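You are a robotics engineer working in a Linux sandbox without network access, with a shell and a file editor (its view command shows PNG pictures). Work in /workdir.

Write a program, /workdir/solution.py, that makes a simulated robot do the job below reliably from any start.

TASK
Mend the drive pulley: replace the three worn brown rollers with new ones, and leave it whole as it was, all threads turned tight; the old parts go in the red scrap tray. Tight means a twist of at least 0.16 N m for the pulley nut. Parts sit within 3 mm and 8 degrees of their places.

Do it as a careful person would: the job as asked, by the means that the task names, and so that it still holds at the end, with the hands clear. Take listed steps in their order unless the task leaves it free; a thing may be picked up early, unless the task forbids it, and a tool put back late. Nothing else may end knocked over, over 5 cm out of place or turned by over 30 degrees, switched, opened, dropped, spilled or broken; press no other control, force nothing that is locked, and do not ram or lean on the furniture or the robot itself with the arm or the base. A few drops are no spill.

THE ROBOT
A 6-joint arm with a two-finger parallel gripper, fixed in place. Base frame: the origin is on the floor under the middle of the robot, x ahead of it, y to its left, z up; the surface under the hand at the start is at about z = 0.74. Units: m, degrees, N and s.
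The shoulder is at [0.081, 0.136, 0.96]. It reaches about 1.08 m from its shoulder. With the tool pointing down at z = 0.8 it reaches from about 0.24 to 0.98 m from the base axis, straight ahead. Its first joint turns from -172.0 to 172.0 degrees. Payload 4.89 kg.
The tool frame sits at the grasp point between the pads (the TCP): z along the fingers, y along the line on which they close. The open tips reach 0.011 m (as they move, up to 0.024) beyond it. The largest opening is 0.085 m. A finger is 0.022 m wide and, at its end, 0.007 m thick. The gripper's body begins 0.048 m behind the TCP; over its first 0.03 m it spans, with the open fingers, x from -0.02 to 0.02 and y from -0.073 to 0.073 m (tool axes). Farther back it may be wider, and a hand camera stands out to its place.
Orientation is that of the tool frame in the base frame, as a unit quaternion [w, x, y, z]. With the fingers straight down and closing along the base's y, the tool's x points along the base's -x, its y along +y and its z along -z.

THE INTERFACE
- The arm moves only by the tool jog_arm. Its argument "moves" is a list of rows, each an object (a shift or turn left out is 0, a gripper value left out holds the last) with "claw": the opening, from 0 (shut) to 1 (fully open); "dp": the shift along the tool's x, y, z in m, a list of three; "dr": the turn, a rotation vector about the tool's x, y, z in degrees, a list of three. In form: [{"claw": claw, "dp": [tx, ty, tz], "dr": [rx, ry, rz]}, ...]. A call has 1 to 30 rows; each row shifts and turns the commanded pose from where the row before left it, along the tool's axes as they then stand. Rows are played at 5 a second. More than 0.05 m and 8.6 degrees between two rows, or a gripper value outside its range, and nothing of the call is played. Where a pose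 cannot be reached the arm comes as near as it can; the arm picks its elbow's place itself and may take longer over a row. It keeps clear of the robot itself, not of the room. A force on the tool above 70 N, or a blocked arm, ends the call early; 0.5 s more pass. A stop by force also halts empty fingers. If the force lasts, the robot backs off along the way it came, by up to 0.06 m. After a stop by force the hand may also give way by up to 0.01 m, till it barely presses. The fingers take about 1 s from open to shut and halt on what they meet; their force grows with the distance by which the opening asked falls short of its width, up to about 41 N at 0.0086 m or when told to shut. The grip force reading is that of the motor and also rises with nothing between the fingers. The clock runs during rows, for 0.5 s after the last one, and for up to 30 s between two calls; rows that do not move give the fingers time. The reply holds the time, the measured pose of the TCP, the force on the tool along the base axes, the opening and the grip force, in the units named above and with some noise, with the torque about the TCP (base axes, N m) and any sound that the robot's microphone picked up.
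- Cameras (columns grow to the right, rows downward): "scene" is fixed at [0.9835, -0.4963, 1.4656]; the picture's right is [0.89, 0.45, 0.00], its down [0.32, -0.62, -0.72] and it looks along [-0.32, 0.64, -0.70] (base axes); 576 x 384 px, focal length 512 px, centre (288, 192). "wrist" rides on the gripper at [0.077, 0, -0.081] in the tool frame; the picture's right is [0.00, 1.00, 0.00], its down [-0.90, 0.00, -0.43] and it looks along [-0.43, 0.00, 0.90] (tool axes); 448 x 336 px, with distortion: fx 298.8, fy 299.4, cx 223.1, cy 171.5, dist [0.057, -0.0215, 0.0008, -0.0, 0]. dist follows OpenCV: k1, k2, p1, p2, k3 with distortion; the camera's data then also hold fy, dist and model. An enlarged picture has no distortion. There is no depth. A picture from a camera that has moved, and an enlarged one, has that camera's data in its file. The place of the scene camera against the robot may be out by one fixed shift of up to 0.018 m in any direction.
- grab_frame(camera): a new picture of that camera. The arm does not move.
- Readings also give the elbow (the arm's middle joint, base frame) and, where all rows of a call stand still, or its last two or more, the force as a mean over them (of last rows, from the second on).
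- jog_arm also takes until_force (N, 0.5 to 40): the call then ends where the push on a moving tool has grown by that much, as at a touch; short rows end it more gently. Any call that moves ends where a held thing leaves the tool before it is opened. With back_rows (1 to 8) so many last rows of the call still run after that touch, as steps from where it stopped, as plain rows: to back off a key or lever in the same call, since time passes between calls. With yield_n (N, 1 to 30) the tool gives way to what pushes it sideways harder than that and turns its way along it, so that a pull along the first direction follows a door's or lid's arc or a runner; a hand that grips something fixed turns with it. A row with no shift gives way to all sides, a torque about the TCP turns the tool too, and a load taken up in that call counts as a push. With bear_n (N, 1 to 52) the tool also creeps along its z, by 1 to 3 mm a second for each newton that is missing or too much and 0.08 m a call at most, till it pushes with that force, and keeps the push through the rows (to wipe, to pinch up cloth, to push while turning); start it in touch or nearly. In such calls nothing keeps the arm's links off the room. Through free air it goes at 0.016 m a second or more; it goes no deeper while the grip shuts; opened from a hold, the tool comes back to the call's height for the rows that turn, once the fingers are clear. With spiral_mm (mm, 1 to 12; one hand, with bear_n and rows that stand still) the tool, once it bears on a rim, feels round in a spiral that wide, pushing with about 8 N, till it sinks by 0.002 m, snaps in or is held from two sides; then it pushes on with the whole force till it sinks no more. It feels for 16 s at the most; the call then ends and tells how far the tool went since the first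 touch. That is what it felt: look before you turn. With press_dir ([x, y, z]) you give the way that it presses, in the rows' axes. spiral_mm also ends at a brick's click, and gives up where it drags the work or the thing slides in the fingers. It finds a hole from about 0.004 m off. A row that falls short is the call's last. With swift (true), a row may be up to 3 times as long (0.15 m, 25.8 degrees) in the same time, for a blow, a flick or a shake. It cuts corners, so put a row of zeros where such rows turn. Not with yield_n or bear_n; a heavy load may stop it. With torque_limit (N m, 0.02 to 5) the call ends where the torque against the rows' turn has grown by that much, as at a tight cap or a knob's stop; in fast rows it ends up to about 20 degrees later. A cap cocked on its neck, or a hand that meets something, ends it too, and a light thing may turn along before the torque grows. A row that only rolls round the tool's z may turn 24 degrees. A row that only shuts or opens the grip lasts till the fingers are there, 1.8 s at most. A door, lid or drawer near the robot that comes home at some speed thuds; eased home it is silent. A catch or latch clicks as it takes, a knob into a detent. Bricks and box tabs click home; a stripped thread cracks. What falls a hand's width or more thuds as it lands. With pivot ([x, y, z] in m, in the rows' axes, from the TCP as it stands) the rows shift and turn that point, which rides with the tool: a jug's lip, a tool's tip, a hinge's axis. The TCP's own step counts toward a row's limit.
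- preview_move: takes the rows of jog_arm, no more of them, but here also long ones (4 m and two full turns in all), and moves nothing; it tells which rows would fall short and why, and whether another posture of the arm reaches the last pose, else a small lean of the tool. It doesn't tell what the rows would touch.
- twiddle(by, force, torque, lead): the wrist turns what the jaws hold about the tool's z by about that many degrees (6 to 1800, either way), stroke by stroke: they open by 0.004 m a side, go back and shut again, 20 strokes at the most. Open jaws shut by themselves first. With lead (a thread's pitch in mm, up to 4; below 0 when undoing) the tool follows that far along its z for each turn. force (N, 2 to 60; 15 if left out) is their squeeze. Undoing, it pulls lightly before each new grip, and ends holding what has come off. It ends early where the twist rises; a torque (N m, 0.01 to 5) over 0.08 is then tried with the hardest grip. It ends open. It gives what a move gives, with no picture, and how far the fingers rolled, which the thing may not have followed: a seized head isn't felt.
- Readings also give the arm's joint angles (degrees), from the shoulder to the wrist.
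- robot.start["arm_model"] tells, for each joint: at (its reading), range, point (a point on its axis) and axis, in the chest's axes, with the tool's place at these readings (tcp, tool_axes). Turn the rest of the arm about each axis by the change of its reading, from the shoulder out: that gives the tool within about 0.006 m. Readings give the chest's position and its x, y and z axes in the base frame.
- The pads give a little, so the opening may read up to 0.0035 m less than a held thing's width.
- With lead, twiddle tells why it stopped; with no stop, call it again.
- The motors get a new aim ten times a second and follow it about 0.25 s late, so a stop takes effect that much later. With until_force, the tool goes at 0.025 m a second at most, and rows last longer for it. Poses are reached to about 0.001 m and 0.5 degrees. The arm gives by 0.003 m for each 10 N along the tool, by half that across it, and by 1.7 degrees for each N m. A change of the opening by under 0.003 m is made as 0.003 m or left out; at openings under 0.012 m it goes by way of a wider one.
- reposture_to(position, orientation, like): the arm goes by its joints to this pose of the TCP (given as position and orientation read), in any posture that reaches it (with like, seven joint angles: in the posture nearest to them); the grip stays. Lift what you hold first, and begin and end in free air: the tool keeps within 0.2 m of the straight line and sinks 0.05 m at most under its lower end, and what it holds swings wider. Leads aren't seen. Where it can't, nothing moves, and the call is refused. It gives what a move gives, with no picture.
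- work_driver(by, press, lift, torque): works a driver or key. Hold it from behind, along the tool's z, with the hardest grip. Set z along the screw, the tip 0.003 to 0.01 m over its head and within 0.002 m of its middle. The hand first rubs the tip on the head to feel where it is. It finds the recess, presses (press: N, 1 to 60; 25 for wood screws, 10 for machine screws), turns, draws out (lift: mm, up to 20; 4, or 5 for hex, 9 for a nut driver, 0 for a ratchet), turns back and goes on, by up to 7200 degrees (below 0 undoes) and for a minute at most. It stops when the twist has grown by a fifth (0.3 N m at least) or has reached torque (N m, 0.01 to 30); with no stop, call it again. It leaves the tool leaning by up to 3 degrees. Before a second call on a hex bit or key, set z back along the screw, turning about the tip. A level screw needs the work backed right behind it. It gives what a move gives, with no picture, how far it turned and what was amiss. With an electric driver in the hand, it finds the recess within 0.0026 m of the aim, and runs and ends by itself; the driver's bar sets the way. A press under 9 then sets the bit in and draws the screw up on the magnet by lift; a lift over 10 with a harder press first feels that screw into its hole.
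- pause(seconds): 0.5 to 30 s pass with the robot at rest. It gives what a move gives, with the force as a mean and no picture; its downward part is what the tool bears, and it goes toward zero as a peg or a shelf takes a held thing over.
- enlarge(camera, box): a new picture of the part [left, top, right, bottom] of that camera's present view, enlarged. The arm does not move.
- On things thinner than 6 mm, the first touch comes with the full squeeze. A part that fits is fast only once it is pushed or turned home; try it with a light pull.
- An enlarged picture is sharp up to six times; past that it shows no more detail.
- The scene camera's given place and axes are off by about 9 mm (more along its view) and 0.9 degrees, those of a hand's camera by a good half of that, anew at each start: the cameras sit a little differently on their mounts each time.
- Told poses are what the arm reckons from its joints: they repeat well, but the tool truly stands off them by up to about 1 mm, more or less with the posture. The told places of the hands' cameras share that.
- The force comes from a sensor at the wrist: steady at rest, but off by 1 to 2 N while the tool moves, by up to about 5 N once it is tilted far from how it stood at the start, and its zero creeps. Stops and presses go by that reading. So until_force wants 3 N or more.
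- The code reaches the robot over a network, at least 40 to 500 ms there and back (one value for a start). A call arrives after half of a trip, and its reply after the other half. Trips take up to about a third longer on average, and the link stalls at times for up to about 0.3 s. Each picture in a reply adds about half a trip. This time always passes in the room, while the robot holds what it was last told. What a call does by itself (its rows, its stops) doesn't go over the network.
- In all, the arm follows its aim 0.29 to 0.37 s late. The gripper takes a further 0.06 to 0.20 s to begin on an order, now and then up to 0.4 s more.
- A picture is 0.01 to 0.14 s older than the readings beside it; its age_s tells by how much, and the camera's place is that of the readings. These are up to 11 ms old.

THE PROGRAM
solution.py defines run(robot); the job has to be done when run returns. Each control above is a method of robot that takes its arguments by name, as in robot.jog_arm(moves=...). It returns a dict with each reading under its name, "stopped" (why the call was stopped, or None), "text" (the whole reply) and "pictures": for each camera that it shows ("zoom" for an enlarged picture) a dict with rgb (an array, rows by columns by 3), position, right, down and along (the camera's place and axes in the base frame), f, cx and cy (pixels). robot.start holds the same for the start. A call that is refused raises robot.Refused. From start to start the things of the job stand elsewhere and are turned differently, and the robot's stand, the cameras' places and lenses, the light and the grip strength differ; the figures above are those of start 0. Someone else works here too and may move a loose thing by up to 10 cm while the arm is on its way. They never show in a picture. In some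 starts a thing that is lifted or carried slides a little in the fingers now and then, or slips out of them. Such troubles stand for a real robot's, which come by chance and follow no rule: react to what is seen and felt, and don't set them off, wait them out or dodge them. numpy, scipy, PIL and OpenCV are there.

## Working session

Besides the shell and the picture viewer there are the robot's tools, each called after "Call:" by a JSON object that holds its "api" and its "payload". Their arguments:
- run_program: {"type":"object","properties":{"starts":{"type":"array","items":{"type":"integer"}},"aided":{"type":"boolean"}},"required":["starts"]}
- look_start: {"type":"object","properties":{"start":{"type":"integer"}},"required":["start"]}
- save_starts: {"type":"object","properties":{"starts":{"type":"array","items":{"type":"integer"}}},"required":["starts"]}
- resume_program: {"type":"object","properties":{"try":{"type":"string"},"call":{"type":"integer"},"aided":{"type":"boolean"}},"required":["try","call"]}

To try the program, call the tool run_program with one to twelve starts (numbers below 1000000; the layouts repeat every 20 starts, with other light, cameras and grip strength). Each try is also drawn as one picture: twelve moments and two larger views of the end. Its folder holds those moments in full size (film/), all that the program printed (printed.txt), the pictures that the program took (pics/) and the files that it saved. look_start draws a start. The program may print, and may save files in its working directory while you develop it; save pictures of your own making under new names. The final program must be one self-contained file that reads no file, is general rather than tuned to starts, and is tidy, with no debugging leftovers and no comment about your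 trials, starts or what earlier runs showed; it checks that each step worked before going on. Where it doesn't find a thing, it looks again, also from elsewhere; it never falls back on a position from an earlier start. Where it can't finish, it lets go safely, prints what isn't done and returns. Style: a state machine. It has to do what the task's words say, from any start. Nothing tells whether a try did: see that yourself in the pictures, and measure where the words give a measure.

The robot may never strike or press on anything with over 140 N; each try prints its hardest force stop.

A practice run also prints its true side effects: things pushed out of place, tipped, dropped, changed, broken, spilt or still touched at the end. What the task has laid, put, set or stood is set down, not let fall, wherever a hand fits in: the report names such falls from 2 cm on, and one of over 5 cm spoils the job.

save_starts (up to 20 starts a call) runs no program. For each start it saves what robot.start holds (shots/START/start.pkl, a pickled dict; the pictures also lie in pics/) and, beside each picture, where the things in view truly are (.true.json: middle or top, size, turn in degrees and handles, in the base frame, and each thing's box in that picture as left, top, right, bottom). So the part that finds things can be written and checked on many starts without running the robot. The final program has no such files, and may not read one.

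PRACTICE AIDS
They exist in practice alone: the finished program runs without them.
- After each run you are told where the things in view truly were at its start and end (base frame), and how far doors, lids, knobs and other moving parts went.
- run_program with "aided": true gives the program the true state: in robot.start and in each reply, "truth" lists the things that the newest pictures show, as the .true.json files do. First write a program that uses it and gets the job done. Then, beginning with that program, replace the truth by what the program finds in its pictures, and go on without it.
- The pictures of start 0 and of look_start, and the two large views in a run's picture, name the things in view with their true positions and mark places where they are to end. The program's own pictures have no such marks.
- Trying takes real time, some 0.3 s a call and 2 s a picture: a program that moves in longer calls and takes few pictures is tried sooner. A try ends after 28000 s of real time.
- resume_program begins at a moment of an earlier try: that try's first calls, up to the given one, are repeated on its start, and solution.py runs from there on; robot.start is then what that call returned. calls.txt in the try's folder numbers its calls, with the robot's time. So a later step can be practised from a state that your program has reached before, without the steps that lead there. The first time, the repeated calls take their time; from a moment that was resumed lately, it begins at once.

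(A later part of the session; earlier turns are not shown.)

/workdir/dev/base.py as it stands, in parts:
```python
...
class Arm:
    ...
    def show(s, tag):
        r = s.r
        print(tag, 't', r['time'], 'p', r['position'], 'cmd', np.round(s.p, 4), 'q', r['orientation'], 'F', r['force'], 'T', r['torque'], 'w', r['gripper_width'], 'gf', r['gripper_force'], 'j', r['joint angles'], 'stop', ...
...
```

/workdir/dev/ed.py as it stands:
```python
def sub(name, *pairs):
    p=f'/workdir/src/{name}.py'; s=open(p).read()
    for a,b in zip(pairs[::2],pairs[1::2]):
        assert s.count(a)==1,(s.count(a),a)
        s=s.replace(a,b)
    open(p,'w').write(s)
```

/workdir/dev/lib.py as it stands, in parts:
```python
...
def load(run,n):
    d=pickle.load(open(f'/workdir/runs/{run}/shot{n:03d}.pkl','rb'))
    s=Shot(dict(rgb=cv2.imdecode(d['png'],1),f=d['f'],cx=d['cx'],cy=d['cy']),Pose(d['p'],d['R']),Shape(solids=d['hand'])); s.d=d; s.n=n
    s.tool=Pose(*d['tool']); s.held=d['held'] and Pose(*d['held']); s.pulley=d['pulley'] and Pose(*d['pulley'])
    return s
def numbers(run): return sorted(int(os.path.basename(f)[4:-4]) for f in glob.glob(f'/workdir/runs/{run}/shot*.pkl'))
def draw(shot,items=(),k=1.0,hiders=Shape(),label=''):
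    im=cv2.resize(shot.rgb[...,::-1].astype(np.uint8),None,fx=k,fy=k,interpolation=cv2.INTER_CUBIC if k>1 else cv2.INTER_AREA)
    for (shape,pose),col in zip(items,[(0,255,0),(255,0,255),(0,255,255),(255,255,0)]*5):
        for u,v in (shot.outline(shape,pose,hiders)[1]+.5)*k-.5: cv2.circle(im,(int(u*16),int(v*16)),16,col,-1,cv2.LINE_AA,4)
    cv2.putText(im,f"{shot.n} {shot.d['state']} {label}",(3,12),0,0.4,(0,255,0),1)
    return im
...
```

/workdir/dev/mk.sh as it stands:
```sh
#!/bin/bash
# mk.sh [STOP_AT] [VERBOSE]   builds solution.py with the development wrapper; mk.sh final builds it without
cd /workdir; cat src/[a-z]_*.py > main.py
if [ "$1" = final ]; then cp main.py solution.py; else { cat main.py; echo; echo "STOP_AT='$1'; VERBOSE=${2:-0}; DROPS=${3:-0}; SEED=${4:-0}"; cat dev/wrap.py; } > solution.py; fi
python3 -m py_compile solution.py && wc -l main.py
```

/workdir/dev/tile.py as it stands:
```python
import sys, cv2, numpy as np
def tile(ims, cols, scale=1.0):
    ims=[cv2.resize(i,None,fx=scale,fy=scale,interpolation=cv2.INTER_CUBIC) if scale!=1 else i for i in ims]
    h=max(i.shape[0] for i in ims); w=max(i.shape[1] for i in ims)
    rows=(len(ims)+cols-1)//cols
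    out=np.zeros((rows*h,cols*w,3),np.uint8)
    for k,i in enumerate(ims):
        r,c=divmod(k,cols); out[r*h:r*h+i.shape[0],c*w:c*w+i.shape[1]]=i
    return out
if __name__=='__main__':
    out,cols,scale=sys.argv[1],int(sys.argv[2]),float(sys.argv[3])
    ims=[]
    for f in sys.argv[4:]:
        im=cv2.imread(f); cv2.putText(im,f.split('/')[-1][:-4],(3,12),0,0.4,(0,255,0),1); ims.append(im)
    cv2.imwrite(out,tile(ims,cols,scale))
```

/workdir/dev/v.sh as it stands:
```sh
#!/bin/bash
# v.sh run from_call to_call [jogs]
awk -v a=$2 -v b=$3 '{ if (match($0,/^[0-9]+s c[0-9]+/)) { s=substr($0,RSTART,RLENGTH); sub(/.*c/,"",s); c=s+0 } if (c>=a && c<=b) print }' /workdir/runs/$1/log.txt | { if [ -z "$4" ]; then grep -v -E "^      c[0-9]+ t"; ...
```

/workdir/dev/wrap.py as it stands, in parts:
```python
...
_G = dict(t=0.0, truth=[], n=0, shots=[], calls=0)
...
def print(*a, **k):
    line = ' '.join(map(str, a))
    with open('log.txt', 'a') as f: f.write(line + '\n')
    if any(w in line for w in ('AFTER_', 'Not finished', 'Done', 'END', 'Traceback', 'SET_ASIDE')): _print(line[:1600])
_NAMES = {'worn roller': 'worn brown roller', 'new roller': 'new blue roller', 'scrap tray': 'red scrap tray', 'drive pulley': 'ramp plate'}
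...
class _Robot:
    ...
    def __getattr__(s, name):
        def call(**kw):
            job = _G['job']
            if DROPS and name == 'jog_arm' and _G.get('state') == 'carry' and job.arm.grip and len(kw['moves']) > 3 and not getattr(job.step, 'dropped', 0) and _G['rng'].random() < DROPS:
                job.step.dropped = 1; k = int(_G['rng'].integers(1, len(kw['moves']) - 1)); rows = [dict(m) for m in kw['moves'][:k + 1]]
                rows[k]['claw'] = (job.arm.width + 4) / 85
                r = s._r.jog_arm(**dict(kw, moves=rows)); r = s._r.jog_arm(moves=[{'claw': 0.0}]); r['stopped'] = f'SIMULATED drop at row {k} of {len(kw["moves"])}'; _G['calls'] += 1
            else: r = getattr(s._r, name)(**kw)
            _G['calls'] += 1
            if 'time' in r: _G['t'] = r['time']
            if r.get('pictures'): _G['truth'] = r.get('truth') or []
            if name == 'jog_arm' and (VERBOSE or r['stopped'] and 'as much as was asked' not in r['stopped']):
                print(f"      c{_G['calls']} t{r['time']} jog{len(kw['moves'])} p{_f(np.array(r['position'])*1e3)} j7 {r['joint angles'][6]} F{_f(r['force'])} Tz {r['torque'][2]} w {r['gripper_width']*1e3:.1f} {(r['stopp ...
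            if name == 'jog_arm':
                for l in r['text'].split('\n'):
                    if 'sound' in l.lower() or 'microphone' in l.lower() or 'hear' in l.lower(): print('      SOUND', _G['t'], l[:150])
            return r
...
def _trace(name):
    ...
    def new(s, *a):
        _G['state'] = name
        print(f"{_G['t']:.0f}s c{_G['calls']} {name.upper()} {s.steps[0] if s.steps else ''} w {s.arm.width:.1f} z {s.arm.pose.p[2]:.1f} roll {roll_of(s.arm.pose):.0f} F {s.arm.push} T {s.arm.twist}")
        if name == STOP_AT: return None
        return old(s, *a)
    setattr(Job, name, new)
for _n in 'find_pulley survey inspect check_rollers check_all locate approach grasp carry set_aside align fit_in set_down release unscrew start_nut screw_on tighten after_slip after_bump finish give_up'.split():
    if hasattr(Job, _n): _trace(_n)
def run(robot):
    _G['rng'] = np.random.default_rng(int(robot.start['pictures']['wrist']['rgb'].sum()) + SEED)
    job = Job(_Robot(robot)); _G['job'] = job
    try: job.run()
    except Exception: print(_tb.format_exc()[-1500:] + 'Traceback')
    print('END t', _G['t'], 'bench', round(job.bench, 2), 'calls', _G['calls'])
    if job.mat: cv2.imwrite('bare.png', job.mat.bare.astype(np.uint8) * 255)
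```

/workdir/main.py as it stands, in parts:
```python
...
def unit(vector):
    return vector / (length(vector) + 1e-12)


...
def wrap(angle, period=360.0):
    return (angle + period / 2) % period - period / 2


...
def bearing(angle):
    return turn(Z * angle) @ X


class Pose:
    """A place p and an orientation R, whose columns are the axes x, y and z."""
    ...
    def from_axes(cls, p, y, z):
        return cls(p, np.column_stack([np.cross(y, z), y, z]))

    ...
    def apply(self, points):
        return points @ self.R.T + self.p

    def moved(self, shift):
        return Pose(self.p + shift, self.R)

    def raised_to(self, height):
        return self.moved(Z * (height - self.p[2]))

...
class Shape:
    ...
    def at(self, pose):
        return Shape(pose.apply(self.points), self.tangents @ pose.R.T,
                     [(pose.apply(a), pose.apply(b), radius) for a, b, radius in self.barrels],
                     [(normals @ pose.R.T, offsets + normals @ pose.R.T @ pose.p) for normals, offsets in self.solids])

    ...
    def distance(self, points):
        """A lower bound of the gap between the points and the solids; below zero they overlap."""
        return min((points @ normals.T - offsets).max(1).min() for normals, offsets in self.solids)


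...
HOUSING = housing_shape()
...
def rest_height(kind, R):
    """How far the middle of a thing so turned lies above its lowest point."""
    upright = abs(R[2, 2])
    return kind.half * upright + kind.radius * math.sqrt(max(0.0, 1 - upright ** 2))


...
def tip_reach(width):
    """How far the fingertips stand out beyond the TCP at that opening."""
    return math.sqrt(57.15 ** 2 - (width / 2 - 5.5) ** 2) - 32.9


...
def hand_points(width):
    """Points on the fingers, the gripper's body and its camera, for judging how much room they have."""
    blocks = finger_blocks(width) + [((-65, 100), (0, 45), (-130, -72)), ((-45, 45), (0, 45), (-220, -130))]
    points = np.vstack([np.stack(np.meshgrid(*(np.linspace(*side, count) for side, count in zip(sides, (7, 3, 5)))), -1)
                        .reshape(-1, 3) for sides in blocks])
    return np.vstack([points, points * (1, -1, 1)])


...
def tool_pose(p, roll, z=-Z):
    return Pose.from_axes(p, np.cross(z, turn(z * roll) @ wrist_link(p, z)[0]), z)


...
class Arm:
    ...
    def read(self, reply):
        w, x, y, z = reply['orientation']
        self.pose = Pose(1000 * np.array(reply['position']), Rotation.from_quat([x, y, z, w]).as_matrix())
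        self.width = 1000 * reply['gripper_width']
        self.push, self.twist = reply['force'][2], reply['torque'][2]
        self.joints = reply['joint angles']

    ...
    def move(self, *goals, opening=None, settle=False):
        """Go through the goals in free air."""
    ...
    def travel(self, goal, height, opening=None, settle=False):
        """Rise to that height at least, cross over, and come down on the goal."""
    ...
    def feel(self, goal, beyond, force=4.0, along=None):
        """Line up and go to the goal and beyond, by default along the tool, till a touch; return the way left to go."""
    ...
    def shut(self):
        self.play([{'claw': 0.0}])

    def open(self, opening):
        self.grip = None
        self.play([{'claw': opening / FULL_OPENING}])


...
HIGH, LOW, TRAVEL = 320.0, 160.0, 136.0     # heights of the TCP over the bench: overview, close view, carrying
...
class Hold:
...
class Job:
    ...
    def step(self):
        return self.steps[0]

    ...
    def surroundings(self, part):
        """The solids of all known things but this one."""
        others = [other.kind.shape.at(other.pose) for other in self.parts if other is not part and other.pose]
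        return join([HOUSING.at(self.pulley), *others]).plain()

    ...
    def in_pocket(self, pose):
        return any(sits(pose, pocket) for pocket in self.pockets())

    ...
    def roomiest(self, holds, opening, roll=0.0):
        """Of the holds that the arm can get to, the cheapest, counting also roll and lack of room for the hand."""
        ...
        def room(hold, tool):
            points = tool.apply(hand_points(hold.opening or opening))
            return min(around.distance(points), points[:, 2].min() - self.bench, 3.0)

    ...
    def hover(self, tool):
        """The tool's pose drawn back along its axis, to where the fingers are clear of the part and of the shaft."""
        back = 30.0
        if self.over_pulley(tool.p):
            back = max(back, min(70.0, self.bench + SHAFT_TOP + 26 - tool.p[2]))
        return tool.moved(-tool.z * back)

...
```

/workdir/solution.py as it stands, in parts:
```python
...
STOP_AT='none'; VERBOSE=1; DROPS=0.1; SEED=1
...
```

View /workdir/dev/o.png

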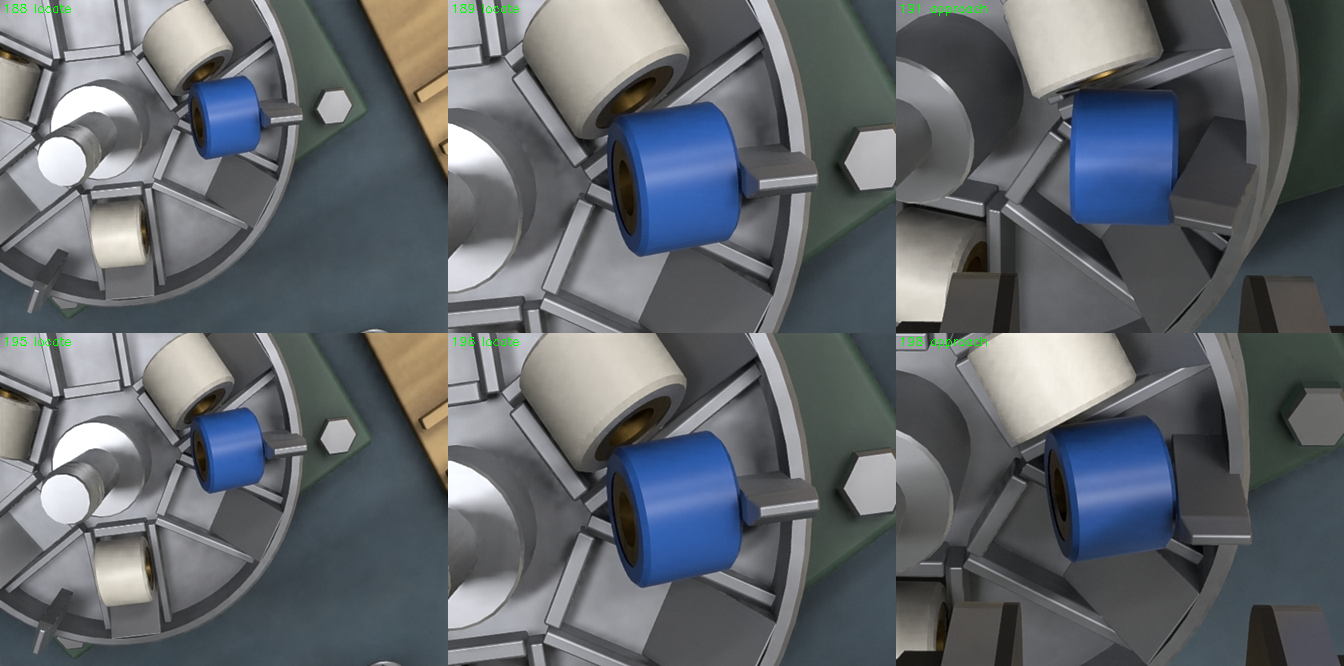

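```bash
cd /workdir; cp -r src src_v028; cd dev; cat > e1.py <<'E'
from ed import sub
sub('e_job',
'''        self.arm.move(self.hover(tool))
        return self.locate

    # ------------------------------------------------------------------------------------------------- setting it down
''',
'''        self.arm.move(self.hover(tool))
        wedged = part.kind.rolls and len(self.step.misses) % 2 == 0 and not self.in_pocket(part.pose)
        return self.nudge if wedged else self.locate

    def nudge(self):
        """With the shut fingers on its top, roll a roller that they cannot get round to where there is more room."""
        part, pose, around = self.part, self.part.pose, self.surroundings(self.part)
        across = unit(np.cross(Z, pose.z))
        ways = [across, -across] if abs(pose.z[2]) < 0.9 else list(map(bearing, range(0, 360, 30)))
        way = max(ways, key=lambda way: around.distance(pose.p + np.outer((12, 18), way) + 4 * Z))
        top = pose.p + Z * (rest_height(part.kind, pose.R) + tip_reach(0))
        holds = [Hold(Pose.from_axes(top, side * np.cross(Z, way), -Z).moved(way * ahead), abs(ahead))
                 for side in (1, -1) for ahead in (0, 5, -5)]
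        tool = self.roomiest(holds, 0).tool
        self.arm.travel(self.hover(tool), self.bench + TRAVEL, opening=0)
        if self.arm.feel(tool, 8) is not None:
            self.arm.feel(self.arm.pose.moved(20 * way - 1.5 * Z), 0, 12.0, way)
        self.arm.move(self.hover(self.arm.pose))
        return self.locate

    # ------------------------------------------------------------------------------------------------- setting it down
''',
'TRIES = 10                                  # at one step','TRIES = 15                                  # at one step')
E
python3 e1.py
python3 - <<'E'
s=open('/workdir/dev/wrap.py').read()
s=s.replace("if DROPS and name == 'jog_arm'","if 0 < DROPS < 1 and name == 'jog_arm'")
s=s.replace("""        if name == STOP_AT: return None
""","""        if name == STOP_AT: return None
        if DROPS >= 1 and name == 'carry' and s.part.kind.rolls and not getattr(s.step, 'dropped', 0) and _G['rng'].random() < DROPS - 1:
            s.step.dropped = 1; rng = _G['rng']; s.part.seated = False
            s.arm.move(s.arm.pose.raised_to(s.bench + TRAVEL))
            place = s.pulley.p + bearing(rng.uniform(0, 360)) * rng.uniform(24, 44) + Z * rng.uniform(95, TRAVEL)
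            goal = tool_pose(place, rng.uniform(-90, 90))
            if HOUSING.at(s.pulley).distance(goal.apply(hand_points(20))) < 4: goal = goal.raised_to(s.bench + TRAVEL)
            s.arm.travel(goal, s.bench + TRAVEL, settle=True); s.arm.open(s.arm.width + 4); s.arm.shut()
            print('      SIMULATED drop over the pulley')
            raise Slipped
""")
s=s.replace("approach grasp carry","approach grasp nudge carry").replace("'SET_ASIDE')","'SET_ASIDE', 'NUDGE')")
open('/workdir/dev/wrap.py','w').write(s)
E
cd ..; dev/mk.sh none 1 1.8 1
```

```text
1591 main.py
```

Call:
{"api": "run_program", "payload": {"starts": [120,121,122,123,124,125], "aided": true}}

```text
start 120: the program ran to its end; ended at 387 s after 217 calls; force stops 0; side effects: none; picture: runs/029_start120/film.png
truly, at the start (base frame, m): new blue roller middle [0.526, 0.21, 0.756], turned -140.0 degrees; new blue roller middle [0.554, 0.176, 0.756], turned -140.0 degrees; new blue roller middle [0.582, 0.142, 0.756], turned -140.0 degrees; ramp plate middle [0.647, 0.053, 0.804], turned -45.0 degrees; spacer ring middle [0.647, 0.053, 0.817], turned -45.0 degrees; pulley nut middle [0.647, 0.053, 0.829], turned -45.0 degrees; red scrap tray top [0.77, -0.112, 0.744], turned -29.0 degrees; red scrap tray middle [0.77, -0.112, 0.754], turned -29.0 degrees
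truly, at the end (base frame, m): new blue roller middle [0.526, 0.21, 0.756], turned -140.0 degrees; new blue roller middle [0.554, 0.176, 0.756], turned -140.0 degrees; new blue roller middle [0.582, 0.142, 0.756], turned -140.0 degrees; white roller middle [0.676, 0.061, 0.786], turned 15.0 degrees; white roller middle [0.625, 0.075, 0.786], turned 135.0 degrees; white roller middle [0.639, 0.023, 0.786], turned -105.0 degrees; ramp plate middle [0.81, 0.068, 0.747], turned -30.0 degrees; spacer ring middle [0.734, 0.17, 0.746], turned -30.0 degrees; pulley nut middle [0.524, 0.095, 0.746], turned 30.0 degrees; worn brown roller middle [0.736, -0.115, 0.754], turned -30.0 degrees; worn brown roller middle [0.596, 0.114, 0.755], turned -51.0 degrees; worn brown roller middle [0.617, 0.045, 0.786], turned -165.0 degrees; red scrap tray top [0.77, -0.112, 0.744], turned -29.0 degrees; roller board middle [0.623, 0.233, 0.745], turned -50.0 degrees; brass thumb nut middle [0.477, 0.34, 0.764], turned -45.0 degrees; red scrap tray middle [0.77, -0.112, 0.754], turned -29.0 degrees
280s c133 AFTER_SLIP worn roller to the tray w 0.0 z 866.5 roll 80 F 0.7 T 0.03
Not finished: too many tries at bringing the worn roller to the tray.
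END t 386.9 bench 740.02 calls 217

start 121: the program ran to its end; ended at 532 s after 334 calls; force stops 0; side effects: none; picture: runs/029_start121/film.png
truly, at the start (base frame, m): new blue roller middle [0.752, -0.333, 0.756], turned 180.0 degrees; new blue roller middle [0.751, -0.377, 0.756], turned 180.0 degrees; new blue roller middle [0.751, -0.421, 0.756], turned 180.0 degrees; ramp plate middle [0.645, -0.52, 0.804], turned -90.0 degrees; spacer ring middle [0.645, -0.52, 0.817], turned -90.0 degrees; pulley nut middle [0.645, -0.52, 0.829], turned -90.0 degrees; red scrap tray top [0.738, -0.659, 0.744], turned -90.0 degrees; brass thumb nut middle [0.728, -0.147, 0.764], turned -90.0 degrees; brass thumb nut middle [0.728, -0.097, 0.764], turned -90.0 degrees; brass thumb nut middle [0.728, -0.197, 0.764], turned -90.0 degrees; brass thumb nut middle [0.778, -0.097, 0.764], turned -90.0 degrees; pressure gauge middle [0.821, -0.13, 0.77], turned -90.0 degrees; nut board middle [0.773, -0.146, 0.748], turned -90.0 degrees; yellow air inlet middle [0.821, -0.19, 0.766], turned -90.0 degrees
truly, at the end (base frame, m): new blue roller middle [0.752, -0.333, 0.756], turned 180.0 degrees; new blue roller middle [0.751, -0.377, 0.756], turned 180.0 degrees; new blue roller middle [0.751, -0.421, 0.756], turned 180.0 degrees; white roller middle [0.673, -0.536, 0.786], turned -30.0 degrees; white roller middle [0.645, -0.489, 0.786], turned 90.0 degrees; white roller middle [0.618, -0.535, 0.786], turned -150.0 degrees; ramp plate middle [0.63, -0.358, 0.747], turned -60.0 degrees; spacer ring middle [0.603, -0.658, 0.746], turned -90.0 degrees; pulley nut middle [0.57, -0.436, 0.746], turned -30.0 degrees; worn brown roller middle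 [0.639, -0.432, 0.747], turned 48.0 degrees; worn brown roller middle [0.721, -0.627, 0.754], turned 119.0 degrees; worn brown roller middle [0.721, -0.662, 0.754], turned 120.0 degrees; red scrap tray top [0.738, -0.659, 0.744], turned -90.0 degrees; roller board middle [0.841, -0.377, 0.745], turned -90.0 degrees; red scrap tray middle [0.738, -0.659, 0.754], turned -90.0 degrees; yellow air inlet middle [0.821, -0.19, 0.766], turned -90.0 degrees
212s c99 AFTER_SLIP ramp plate to the mat w 0.0 z 877.7 roll 9 F -0.4 T 0.02
261s c128 AFTER_SLIP worn roller to the tray w 0.0 z 856.7 roll 25 F 0.5 T 0.05
340s c196 NUDGE worn roller to the tray w 18.2 z 860.4 roll 14 F -0.1 T 0.0
370s c215 SET_ASIDE worn roller to the tray w 14.7 z 819.2 roll 11 F 0.4 T 0.05
429s c249 AFTER_SLIP worn roller to the tray w 0.0 z 872.8 roll 77 F 0.0 T 0.02
Not finished: too many tries at bringing the worn roller to the tray.
END t 532.3 bench 739.92 calls 334

start 122: the program ran to its end; ended at 676 s after 399 calls; force stops 0; side effects: none; picture: runs/029_start122/film.png
truly, at the start (base frame, m): new blue roller middle [0.557, -0.354, 0.756], turned -176.0 degrees; new blue roller middle [0.56, -0.398, 0.756], turned -176.0 degrees; new blue roller middle [0.563, -0.442, 0.756], turned -176.0 degrees; white roller middle [0.518, -0.585, 0.786], turned -150.0 degrees; ramp plate middle [0.545, -0.57, 0.804], turned -90.0 degrees; spacer ring middle [0.545, -0.57, 0.817], turned -90.0 degrees; pulley nut middle [0.545, -0.57, 0.829], turned -90.0 degrees; red scrap tray top [0.596, -0.742, 0.744], turned -117.0 degrees
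truly, at the end (base frame, m): new blue roller middle [0.557, -0.354, 0.756], turned -176.0 degrees; new blue roller middle [0.56, -0.398, 0.756], turned -176.0 degrees; new blue roller middle [0.563, -0.442, 0.756], turned -176.0 degrees; white roller middle [0.573, -0.585, 0.786], turned -30.0 degrees; white roller middle [0.545, -0.539, 0.786], turned 90.0 degrees; white roller middle [0.517, -0.582, 0.789], turned -147.0 degrees; ramp plate middle [0.704, -0.527, 0.747], turned -90.0 degrees; spacer ring middle [0.488, -0.45, 0.746], turned -90.0 degrees; pulley nut middle [0.497, -0.702, 0.746], turned -30.0 degrees; worn brown roller middle [0.518, -0.556, 0.788], turned -97.0 degrees; worn brown roller middle [0.591, -0.703, 0.751], turned -29.0 degrees; worn brown roller middle [0.583, -0.736, 0.754], turned 120.0 degrees; red scrap tray top [0.596, -0.742, 0.744], turned -117.0 degrees; red scrap tray middle [0.596, -0.742, 0.754], turned -117.0 degrees; roller board middle [0.649, -0.391, 0.745], turned -86.0 degrees; brass thumb nut middle [0.628, -0.247, 0.764], turned -90.0 degrees
248s c118 AFTER_SLIP worn roller to the tray w 0.0 z 846.0 roll -44 F 0.3 T -0.01
278s c140 NUDGE worn roller to the tray w 17.9 z 859.9 roll -22 F 0.2 T 0.0
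338s c177 AFTER_SLIP worn roller to the tray w 0.0 z 871.1 roll -56 F 0.6 T 0.0
432s c243 NUDGE worn roller to the tray w 17.9 z 853.7 roll -27 F -0.4 T -0.01
454s c257 SET_ASIDE worn roller to the tray w 15.2 z 816.3 roll 5 F 0.7 T 0.03
490s c278 AFTER_SLIP worn roller to the tray w 0.0 z 847.2 roll -81 F 0.3 T 0.01
508s c292 NUDGE worn roller to the tray w 28.9 z 860.2 roll -128 F -0.1 T -0.01
548s c316 NUDGE worn roller to the tray w 29.3 z 843.9 roll 41 F -1.2 T 0.05
581s c335 NUDGE worn roller to the tray w 29.3 z 844.2 roll 47 F -1.0 T 0.04
625s c364 NUDGE worn roller to the tray w 29.3 z 857.2 roll -70 F -1.0 T 0.05
Not finished: too many tries at bringing the worn roller to the tray.
END t 675.8 bench 740.22 calls 399

start 123: the program ran to its end; ended at 456 s after 229 calls; force stops 0; side effects: none; picture: runs/029_start123/film.png
truly, at the start (base frame, m): new blue roller middle [0.591, -0.255, 0.756], turned -180.0 degrees; new blue roller middle [0.591, -0.299, 0.756], turned -180.0 degrees; new blue roller middle [0.591, -0.343, 0.756], turned -180.0 degrees; white roller middle [0.468, -0.435, 0.786], turned -150.0 degrees; ramp plate middle [0.495, -0.42, 0.804], turned -90.0 degrees; spacer ring middle [0.495, -0.42, 0.817], turned -90.0 degrees; pulley nut middle [0.495, -0.42, 0.829], turned -90.0 degrees; worn brown roller middle [0.495, -0.451, 0.786], turned -90.0 degrees; red scrap tray top [0.541, -0.564, 0.744], turned -74.0 degrees; red scrap tray middle [0.541, -0.564, 0.754], turned -74.0 degrees
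truly, at the end (base frame, m): new blue roller middle [0.591, -0.255, 0.756], turned -180.0 degrees; new blue roller middle [0.591, -0.299, 0.756], turned -180.0 degrees; new blue roller middle [0.591, -0.343, 0.756], turned -180.0 degrees; white roller middle [0.522, -0.435, 0.786], turned -30.0 degrees; white roller middle [0.495, -0.389, 0.786], turned 90.0 degrees; white roller middle [0.468, -0.435, 0.786], turned -150.0 degrees; ramp plate middle [0.48, -0.258, 0.747], turned -88.0 degrees; spacer ring middle [0.636, -0.447, 0.746], turned -89.0 degrees; pulley nut middle [0.639, -0.519, 0.746], turned -30.0 degrees; worn brown roller middle [0.495, -0.451, 0.786], turned -90.0 degrees; worn brown roller middle [0.521, -0.404, 0.788], turned 5.0 degrees; worn brown roller middle [0.468, -0.404, 0.786], turned 150.0 degrees; red scrap tray top [0.541, -0.564, 0.744], turned -74.0 degrees; roller board middle [0.681, -0.299, 0.745], turned -90.0 degrees; red scrap tray middle [0.541, -0.564, 0.754], turned -74.0 degrees; brass thumb nut middle [0.578, -0.097, 0.764], turned -90.0 degrees
273s c118 AFTER_SLIP worn roller to the tray w 0.0 z 851.4 roll -32 F 0.1 T 0.03
322s c150 NUDGE worn roller to the tray w 29.3 z 855.3 roll 36 F 0.2 T -0.03
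429s c215 NUDGE worn roller to the tray w 29.3 z 855.4 roll 29 F 0.0 T -0.03
Not finished: too many tries at bringing the worn roller to the tray.
END t 455.8 bench 740.42 calls 229

start 124: the program ran to its end; ended at 507 s after 263 calls; force stops 0; side effects: vr worn2 was dropped, not set down; picture: runs/029_start124/film.png
truly, at the start (base frame, m): new blue roller middle [0.708, -0.349, 0.756], turned 149.0 degrees; new blue roller middle [0.685, -0.386, 0.756], turned 149.0 degrees; new blue roller middle [0.662, -0.424, 0.756], turned 149.0 degrees; ramp plate middle [0.645, -0.57, 0.804], turned -90.0 degrees; spacer ring middle [0.645, -0.57, 0.817], turned -90.0 degrees; pulley nut middle [0.645, -0.57, 0.829], turned -90.0 degrees; red scrap tray top [0.617, -0.768, 0.744], turned -68.0 degrees; brass thumb nut middle [0.728, -0.147, 0.764], turned -90.0 degrees; brass thumb nut middle [0.728, -0.197, 0.764], turned -90.0 degrees; brass thumb nut middle [0.778, -0.147, 0.764], turned -90.0 degrees; brass thumb nut middle [0.728, -0.247, 0.764], turned -90.0 degrees; pressure gauge middle [0.821, -0.18, 0.77], turned -90.0 degrees; nut board middle [0.773, -0.196, 0.748], turned -90.0 degrees
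truly, at the end (base frame, m): new blue roller middle [0.708, -0.349, 0.756], turned 149.0 degrees; new blue roller middle [0.685, -0.386, 0.756], turned 149.0 degrees; new blue roller middle [0.662, -0.424, 0.756], turned 149.0 degrees; white roller middle [0.672, -0.585, 0.786], turned -30.0 degrees; white roller middle [0.645, -0.538, 0.786], turned 90.0 degrees; white roller middle [0.618, -0.585, 0.786], turned -150.0 degrees; ramp plate middle [0.594, -0.351, 0.747], turned -91.0 degrees; spacer ring middle [0.582, -0.462, 0.746], turned -90.0 degrees; pulley nut middle [0.624, -0.456, 0.746], turned -30.0 degrees; worn brown roller middle [0.645, -0.601, 0.786], turned -90.0 degrees; worn brown roller middle [0.587, -0.741, 0.754], turned 30.0 degrees; worn brown roller middle [0.874, -0.652, 0.747], turned 96.0 degrees; red scrap tray top [0.617, -0.768, 0.744], turned -68.0 degrees; roller board middle [0.762, -0.433, 0.745], turned -121.0 degrees; red scrap tray middle [0.617, -0.768, 0.754], turned -68.0 degrees; brass thumb nut middle [0.728, -0.247, 0.764], turned -90.0 degrees
267s c118 AFTER_SLIP worn roller to the tray w 0.0 z 852.6 roll 11 F 0.2 T 0.03
293s c136 NUDGE worn roller to the tray w 28.8 z 841.3 roll -41 F 0.6 T -0.03
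330s c158 NUDGE worn roller to the tray w 28.4 z 841.8 roll -35 F 0.6 T -0.05
376s c185 NUDGE worn roller to the tray w 28.8 z 838.2 roll -33 F 0.4 T -0.09
428s c213 AFTER_SLIP worn roller to the tray w 0.0 z 907.5 roll -5 F 0.7 T -0.04
477s c241 AFTER_SLIP worn roller to the tray w 0.0 z 864.7 roll 14 F 0.8 T 0.0
Not finished: the hand has no room to bring the worn roller to the tray.
END t 506.5 bench 739.72 calls 263

start 125: the program ran to its end; ended at 782 s after 411 calls; force stops 0; side effects: none; picture: runs/029_start125/film.png
truly, at the start (base frame, m): new blue roller middle [0.568, -0.173, 0.756], turned 163.0 degrees; new blue roller middle [0.555, -0.215, 0.756], turned 163.0 degrees; new blue roller middle [0.542, -0.257, 0.756], turned 163.0 degrees; ramp plate middle [0.545, -0.37, 0.804], turned -90.0 degrees; spacer ring middle [0.545, -0.37, 0.817], turned -90.0 degrees; pulley nut middle [0.545, -0.37, 0.829], turned -90.0 degrees; red scrap tray top [0.479, -0.52, 0.744], turned -54.0 degrees
truly, at the end (base frame, m): new blue roller middle [0.568, -0.173, 0.756], turned 163.0 degrees; new blue roller middle [0.555, -0.215, 0.756], turned 163.0 degrees; new blue roller middle [0.52, -0.353, 0.788], turned 94.0 degrees; white roller middle [0.572, -0.385, 0.786], turned -31.0 degrees; white roller middle [0.546, -0.339, 0.786], turned 90.0 degrees; white roller middle [0.519, -0.385, 0.786], turned -150.0 degrees; ramp plate middle [0.704, -0.41, 0.747], turned -61.0 degrees; spacer ring middle [0.606, -0.502, 0.746], turned -91.0 degrees; pulley nut middle [0.56, -0.487, 0.746], turned -30.0 degrees; worn brown roller middle [0.492, -0.51, 0.754], turned -61.0 degrees; worn brown roller middle [0.447, -0.508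, 0.754], turned -60.0 degrees; worn brown roller middle [0.474, -0.485, 0.754], turned -59.0 degrees; red scrap tray top [0.479, -0.52, 0.744], turned -54.0 degrees; red scrap tray middle [0.479, -0.52, 0.754], turned -54.0 degrees; roller board middle [0.641, -0.242, 0.745], turned -107.0 degrees; brass thumb nut middle [0.628, -0.047, 0.764], turned -90.0 degrees
300s c133 AFTER_SLIP worn roller to the tray w 0.0 z 845.7 roll 17 F 0.4 T 0.01
344s c160 NUDGE worn roller to the tray w 17.9 z 860.3 roll -18 F 0.0 T -0.01
411s c197 NUDGE worn roller to the tray w 28.9 z 857.1 roll -104 F 0.0 T -0.02
448s c217 AFTER_SLIP worn roller to the tray w 0.0 z 855.6 roll -79 F -0.1 T -0.01
484s c238 AFTER_SLIP worn roller to the tray w 0.0 z 911.5 roll -81 F -0.2 T 0.0
550s c273 AFTER_SLIP worn roller to the tray w 0.0 z 838.5 roll 12 F 0.9 T 0.01
575s c289 SET_ASIDE worn roller to the tray w 15.1 z 828.8 roll -16 F 0.1 T 0.0
624s c313 AFTER_SLIP new roller to the pulley w 0.0 z 851.8 roll -80 F 0.6 T 0.01
650s c329 NUDGE new roller to the pulley w 28.9 z 854.6 roll 61 F -0.7 T -0.06
Not finished: too many tries at bringing the new roller to the pulley.
END t 782.0 bench 739.82 calls 411
```

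```bash
cd /workdir; dev/v.sh 029_start120 133 220 | cut -c1-135 | head -70
```

```text
280s c133 AFTER_SLIP worn roller to the tray w 0.0 z 866.5 roll 80
280s c133 LOCATE worn roller to the tray w 0.0 z 866.5 roll 80
    s135 worn roller cov 0.00 at[625.0 85.9 750.0] yaw 95.3 axis[1.00 0.09 -0.00] err[29.0 -28.1 -5.0] yaw -51 tilt 66
    s136 worn roller cov 0.71 at[598.9 111.8 750.7] yaw 137.0 axis[-0.73 0.68 0.04] err[2.9 -2.2 -4.3] yaw -51 tilt 66
    s136 worn roller cov 0.69 at[599.0 111.8 751.2] yaw 137.2 axis[-0.73 0.68 0.04] err[3.0 -2.2 -3.8] yaw -51 tilt 66
    s136 worn roller cov 0.67 at[594.7 113.3 751.7] yaw -120.0 axis[-0.51 -0.79 0.35] err[-1.3 -0.7 -3.3] yaw -51 tilt 66
    s136 worn roller cov 0.72 at[594.2 113.1 748.5] yaw -120.6 axis[-0.51 -0.75 0.41] err[-1.8 -0.9 -6.5] yaw -51 tilt 66
282s c136 APPROACH worn roller to the tray w 85.3 z 875.5 roll 79
    s138 worn roller cov 0.25 at[611.3 105.8 751.6] yaw 136.0 axis[-0.72 0.69 0.04] err[15.3 -8.2 -3.4] yaw -51 tilt 66
    joint at[601.7 114.3 760.6] yaw 137.2 axis[-0.75 0.66 0.05] err[5.7 0.3 5.6] yaw -51 tilt 66 cov[0.70 0.24]
    s136 worn roller cov 0.70 at[602.4 115.0 760.6] yaw 137.2 axis[-0.75 0.66 0.05] 
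    s138 worn roller cov 0.25 at[602.3 113.9 760.6] yaw 137.2 axis[-0.75 0.66 0.05] err[6.3 -0.1 5.6] yaw -51 tilt 66
286s c138 LOCATE worn roller to the tray w 29.2 z 798.5 roll 48
    s141 worn roller cov 0.45 at[595.4 113.8 751.2] yaw 135.7 axis[-0.72 0.70 0.04] err[-0.6 -0.2 -3.8] yaw -51 tilt 66
    s142 worn roller cov 0.74 at[598.4 114.1 749.9] yaw -123.7 axis[0.56 0.83 -0.04] err[2.4 0.1 -5.1] yaw -51 tilt 66
    s142 worn roller cov 0.69 at[598.4 114.0 749.3] yaw -124.5 axis[0.57 0.82 -0.04] err[2.4 -0.0 -5.7] yaw -51 tilt 66
    s142 worn roller cov 0.64 at[597.9 111.8 754.3] yaw -30.0 axis[0.82 -0.48 0.31] err[1.9 -2.2 -0.7] yaw -51 tilt 66
    s142 worn roller cov 0.63 at[597.7 112.5 757.4] yaw -30.0 axis[0.82 -0.49 0.30] err[1.7 -1.5 2.4] yaw -51 tilt 66
290s c142 APPROACH worn roller to the tray w 85.3 z 876.7 roll 48
    s144 worn roller cov 0.70 at[599.7 114.4 750.2] yaw -122.0 axis[0.53 0.85 -0.05] err[3.7 0.4 -4.8] yaw -51 tilt 66
    joint at[598.3 114.7 752.3] yaw -124.7 axis[0.56 0.82 -0.12] err[2.3 0.7 -2.7] yaw -51 tilt 66 cov[0.56 0.62]
    s142 worn roller cov 0.57 at[598.3 114.7 752.3] yaw -124.7 axis[0.56 0.82 -0.12] 
294s c144 LOCATE worn roller to the tray w 18.1 z 801.6 roll 34
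    s147 worn roller cov 0.75 at[598.3 114.5 749.3] yaw -125.6 axis[0.59 0.81 -0.04] err[2.3 0.5 -5.7] yaw -51 tilt 66
    s148 worn roller cov 0.67 at[596.7 116.0 751.0] yaw -121.6 axis[0.53 0.85 -0.01] err[0.7 2.0 -4.0] yaw -51 tilt 66
    s148 worn roller cov 0.67 at[596.6 116.1 751.5] yaw -121.7 axis[0.53 0.85 -0.01] err[0.6 2.1 -3.5] yaw -51 tilt 66
    s148 worn roller cov 0.68 at[596.3 112.8 751.8] yaw -120.0 axis[-0.48 -0.80 0.35] err[0.3 -1.2 -3.2] yaw -51 tilt 66
    s148 worn roller cov 0.71 at[595.9 113.4 755.2] yaw -119.9 axis[-0.52 -0.78 0.34] err[-0.1 -0.6 0.2] yaw -51 tilt 66
297s c148 APPROACH worn roller to the tray w 85.3 z 876.1 roll 34
    s150 worn roller cov 0.62 at[600.1 114.5 749.5] yaw -121.6 axis[0.52 0.85 -0.06] err[4.1 0.5 -5.5] yaw -51 tilt 66
    joint at[598.7 115.5 752.5] yaw -125.3 axis[0.54 0.84 -0.06] err[2.7 1.5 -2.5] yaw -51 tilt 66 cov[0.45 0.55]
    s147 worn roller cov 0.60 at[598.1 114.6 752.5] yaw -125.3 axis[0.54 0.84 -0.06] 
301s c150 LOCATE worn roller to the tray w 18.1 z 801.9 roll 35
    s153 worn roller cov 0.80 at[598.5 114.1 749.3] yaw -125.8 axis[0.59 0.81 -0.04] err[2.5 0.1 -5.7] yaw -51 tilt 66
    s154 worn roller cov 0.68 at[598.6 114.6 750.5] yaw -122.2 axis[0.53 0.85 -0.01] err[2.6 0.6 -4.5] yaw -51 tilt 66
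    s154 worn roller cov 0.68 at[598.6 114.6 750.8] yaw -122.1 axis[0.53 0.85 -0.02] err[2.6 0.6 -4.2] yaw -51 tilt 66
    s154 worn roller cov 0.63 at[596.1 113.4 758.1] yaw -120.0 axis[-0.49 -0.80 0.34] err[0.1 -0.6 3.1] yaw -51 tilt 66
    s154 worn roller cov 0.65 at[596.4 112.9 757.2] yaw -120.1 axis[-0.51 -0.78 0.35] err[0.4 -1.1 2.2] yaw -51 tilt 66
304s c154 APPROACH worn roller to the tray w 84.8 z 875.1 roll 35
    s156 worn roller cov 0.61 at[600.0 114.1 748.8] yaw -121.3 axis[0.52 0.85 -0.07] err[4.0 0.1 -6.2] yaw -51 tilt 66
    joint at[599.1 114.4 750.2] yaw -127.0 axis[0.51 0.86 -0.03] err[3.1 0.4 -4.8] yaw -51 tilt 66 cov[0.48 0.65]
    s153 worn roller cov 0.59 at[598.3 114.7 750.2] yaw -127.0 axis[0.51 0.86 -0.03] 
308s c156 LOCATE worn roller to the tray w 18.1 z 802.4 roll 35
    s159 worn roller cov 0.76 at[598.6 114.1 749.3] yaw -125.0 axis[0.58 0.81 -0.04] err[2.6 0.1 -5.7] yaw -51 tilt 66
    s160 worn roller cov 0.72 at[598.6 114.6 750.7] yaw -121.6 axis[0.53 0.85 -0.01] err[2.6 0.6 -4.3] yaw -51 tilt 66
    s160 worn roller cov 0.65 at[598.5 114.7 750.5] yaw -120.0 axis[0.50 0.87 -0.02] err[2.5 0.7 -4.5] yaw -51 tilt 66
    s160 worn roller cov 0.69 at[596.2 112.9 754.9] yaw -120.0 axis[-0.48 -0.80 0.35] err[0.2 -1.1 -0.1] yaw -51 tilt 66
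    s160 worn roller cov 0.68 at[596.2 113.0 755.2] yaw -120.0 axis[-0.48 -0.80 0.35] err[0.2 -1.0 0.2] yaw -51 tilt 66
312s c160 APPROACH worn roller to the tray w 85.3 z 875.7 roll 35
    s162 worn roller cov 0.56 at[600.0 114.2 749.0] yaw -120.4 axis[0.50 0.86 -0.07] err[4.0 0.2 -6.0] yaw -51 tilt 66
    joint at[599.3 114.3 749.8] yaw -125.5 axis[0.50 0.86 -0.03] err[3.3 0.3 -5.2] yaw -51 tilt 66 cov[0.56 0.62]
    s159 worn roller cov 0.58 at[598.4 114.7 749.8] yaw -125.5 axis[0.50 0.86 -0.03] 
317s c162 LOCATE worn roller to the tray w 18.1 z 801.8 roll 34
    s165 worn roller cov 0.76 at[598.6 114.3 749.3] yaw -125.5 axis[0.59 0.81 -0.04] err[2.6 0.3 -5.7] yaw -51 tilt 66
    s166 worn roller cov 0.68 at[598.5 114.9 749.4] yaw -119.0 axis[0.48 0.88 -0.02] err[2.5 0.9 -5.6] yaw -51 tilt 66
    s166 worn roller cov 0.62 at[598.8 114.7 749.4] yaw -119.3 axis[0.48 0.87 -0.02] err[2.8 0.7 -5.6] yaw -51 tilt 66
    s166 worn roller cov 0.68 at[595.4 113.6 756.5] yaw -120.0 axis[-0.50 -0.79 0.34] err[-0.6 -0.4 1.5] yaw -51 tilt 66
    s166 worn roller cov 0.69 at[595.6 113.6 757.1] yaw -119.9 axis[-0.53 -0.78 0.33] err[-0.4 -0.4 2.1] yaw -51 tilt 66
320s c166 APPROACH worn roller to the tray w 85.3 z 875.4 roll 34
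    s168 worn roller cov 0.62 at[599.7 114.3 749.5] yaw -120.3 axis[0.50 0.86 -0.08] err[3.7 0.3 -5.5] yaw -51 tilt 66
    joint at[598.8 114.6 750.8] yaw -126.1 axis[0.52 0.85 -0.04] err[2.8 0.6 -4.2] yaw -51 tilt 66 cov[0.53 0.63]
    s165 worn roller cov 0.60 at[598.6 114.7 750.8] yaw -126.1 axis[0.52 0.85 -0.04] 
324s c168 LOCATE worn roller to the tray w 17.5 z 802.4 roll 35
    s171 worn roller cov 0.74 at[598.6 114.3 749.3] yaw -126.0 axis[0.59 0.80 -0.04] err[2.6 0.3 -5.7] yaw -51 tilt 66
    s172 worn roller cov 0.72 at[598.8 114.8 750.8] yaw -121.1 axis[0.52 0.85 -0.02] err[2.8 0.8 -4.2] yaw -51 tilt 66
    s172 worn roller cov 0.69 at[598.7 114.8 751.1] yaw -121.7 axis[0.53 0.85 -0.02] err[2.7 0.8 -3.9] yaw -51 tilt 66
    s172 worn roller cov 0.65 at[595.7 113.5 755.5] yaw -120.1 axis[-0.51 -0.79 0.35] err[-0.3 -0.5 0.5] yaw -51 tilt 66
    s172 worn roller cov 0.67 at[596.5 113.1 757.4] yaw -120.1 axis[-0.53 -0.77 0.35] err[0.5 -0.9 2.4] yaw -51 tilt 66
327s c172 APPROACH worn roller to the tray w 85.3 z 876.1 roll 35
    s174 worn roller cov 0.67 at[599.7 114.6 749.6] yaw -120.2 axis[0.50 0.86 -0.08] err[3.7 0.6 -5.4] yaw -51 tilt 66
```

```bash
cd /workdir/dev; cat > show.py <<'E'
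from lib import *
# show.py cols scale run:n,n,n run:n ...
cols,k=int(sys.argv[1]),float(sys.argv[2]); ims=[]
for a in sys.argv[3:]:
    run,ns=a.split(':'); have=numbers(run)
    for n in ns.split(','):
        n=min(have,key=lambda m:abs(m-int(n))); ims.append(draw(load(run,n),[],k,label=run[4:]))
cv2.imwrite('/workdir/dev/o.png',tile(ims,cols))
E
python3 show.py 4 0.75 029_start120:200,210,213 029_start121:300,325,330 029_start122:355,390,395 029_start123:200,222,226 029_start124:130,180,260 029_start125:400
```

```text
(no output)
```

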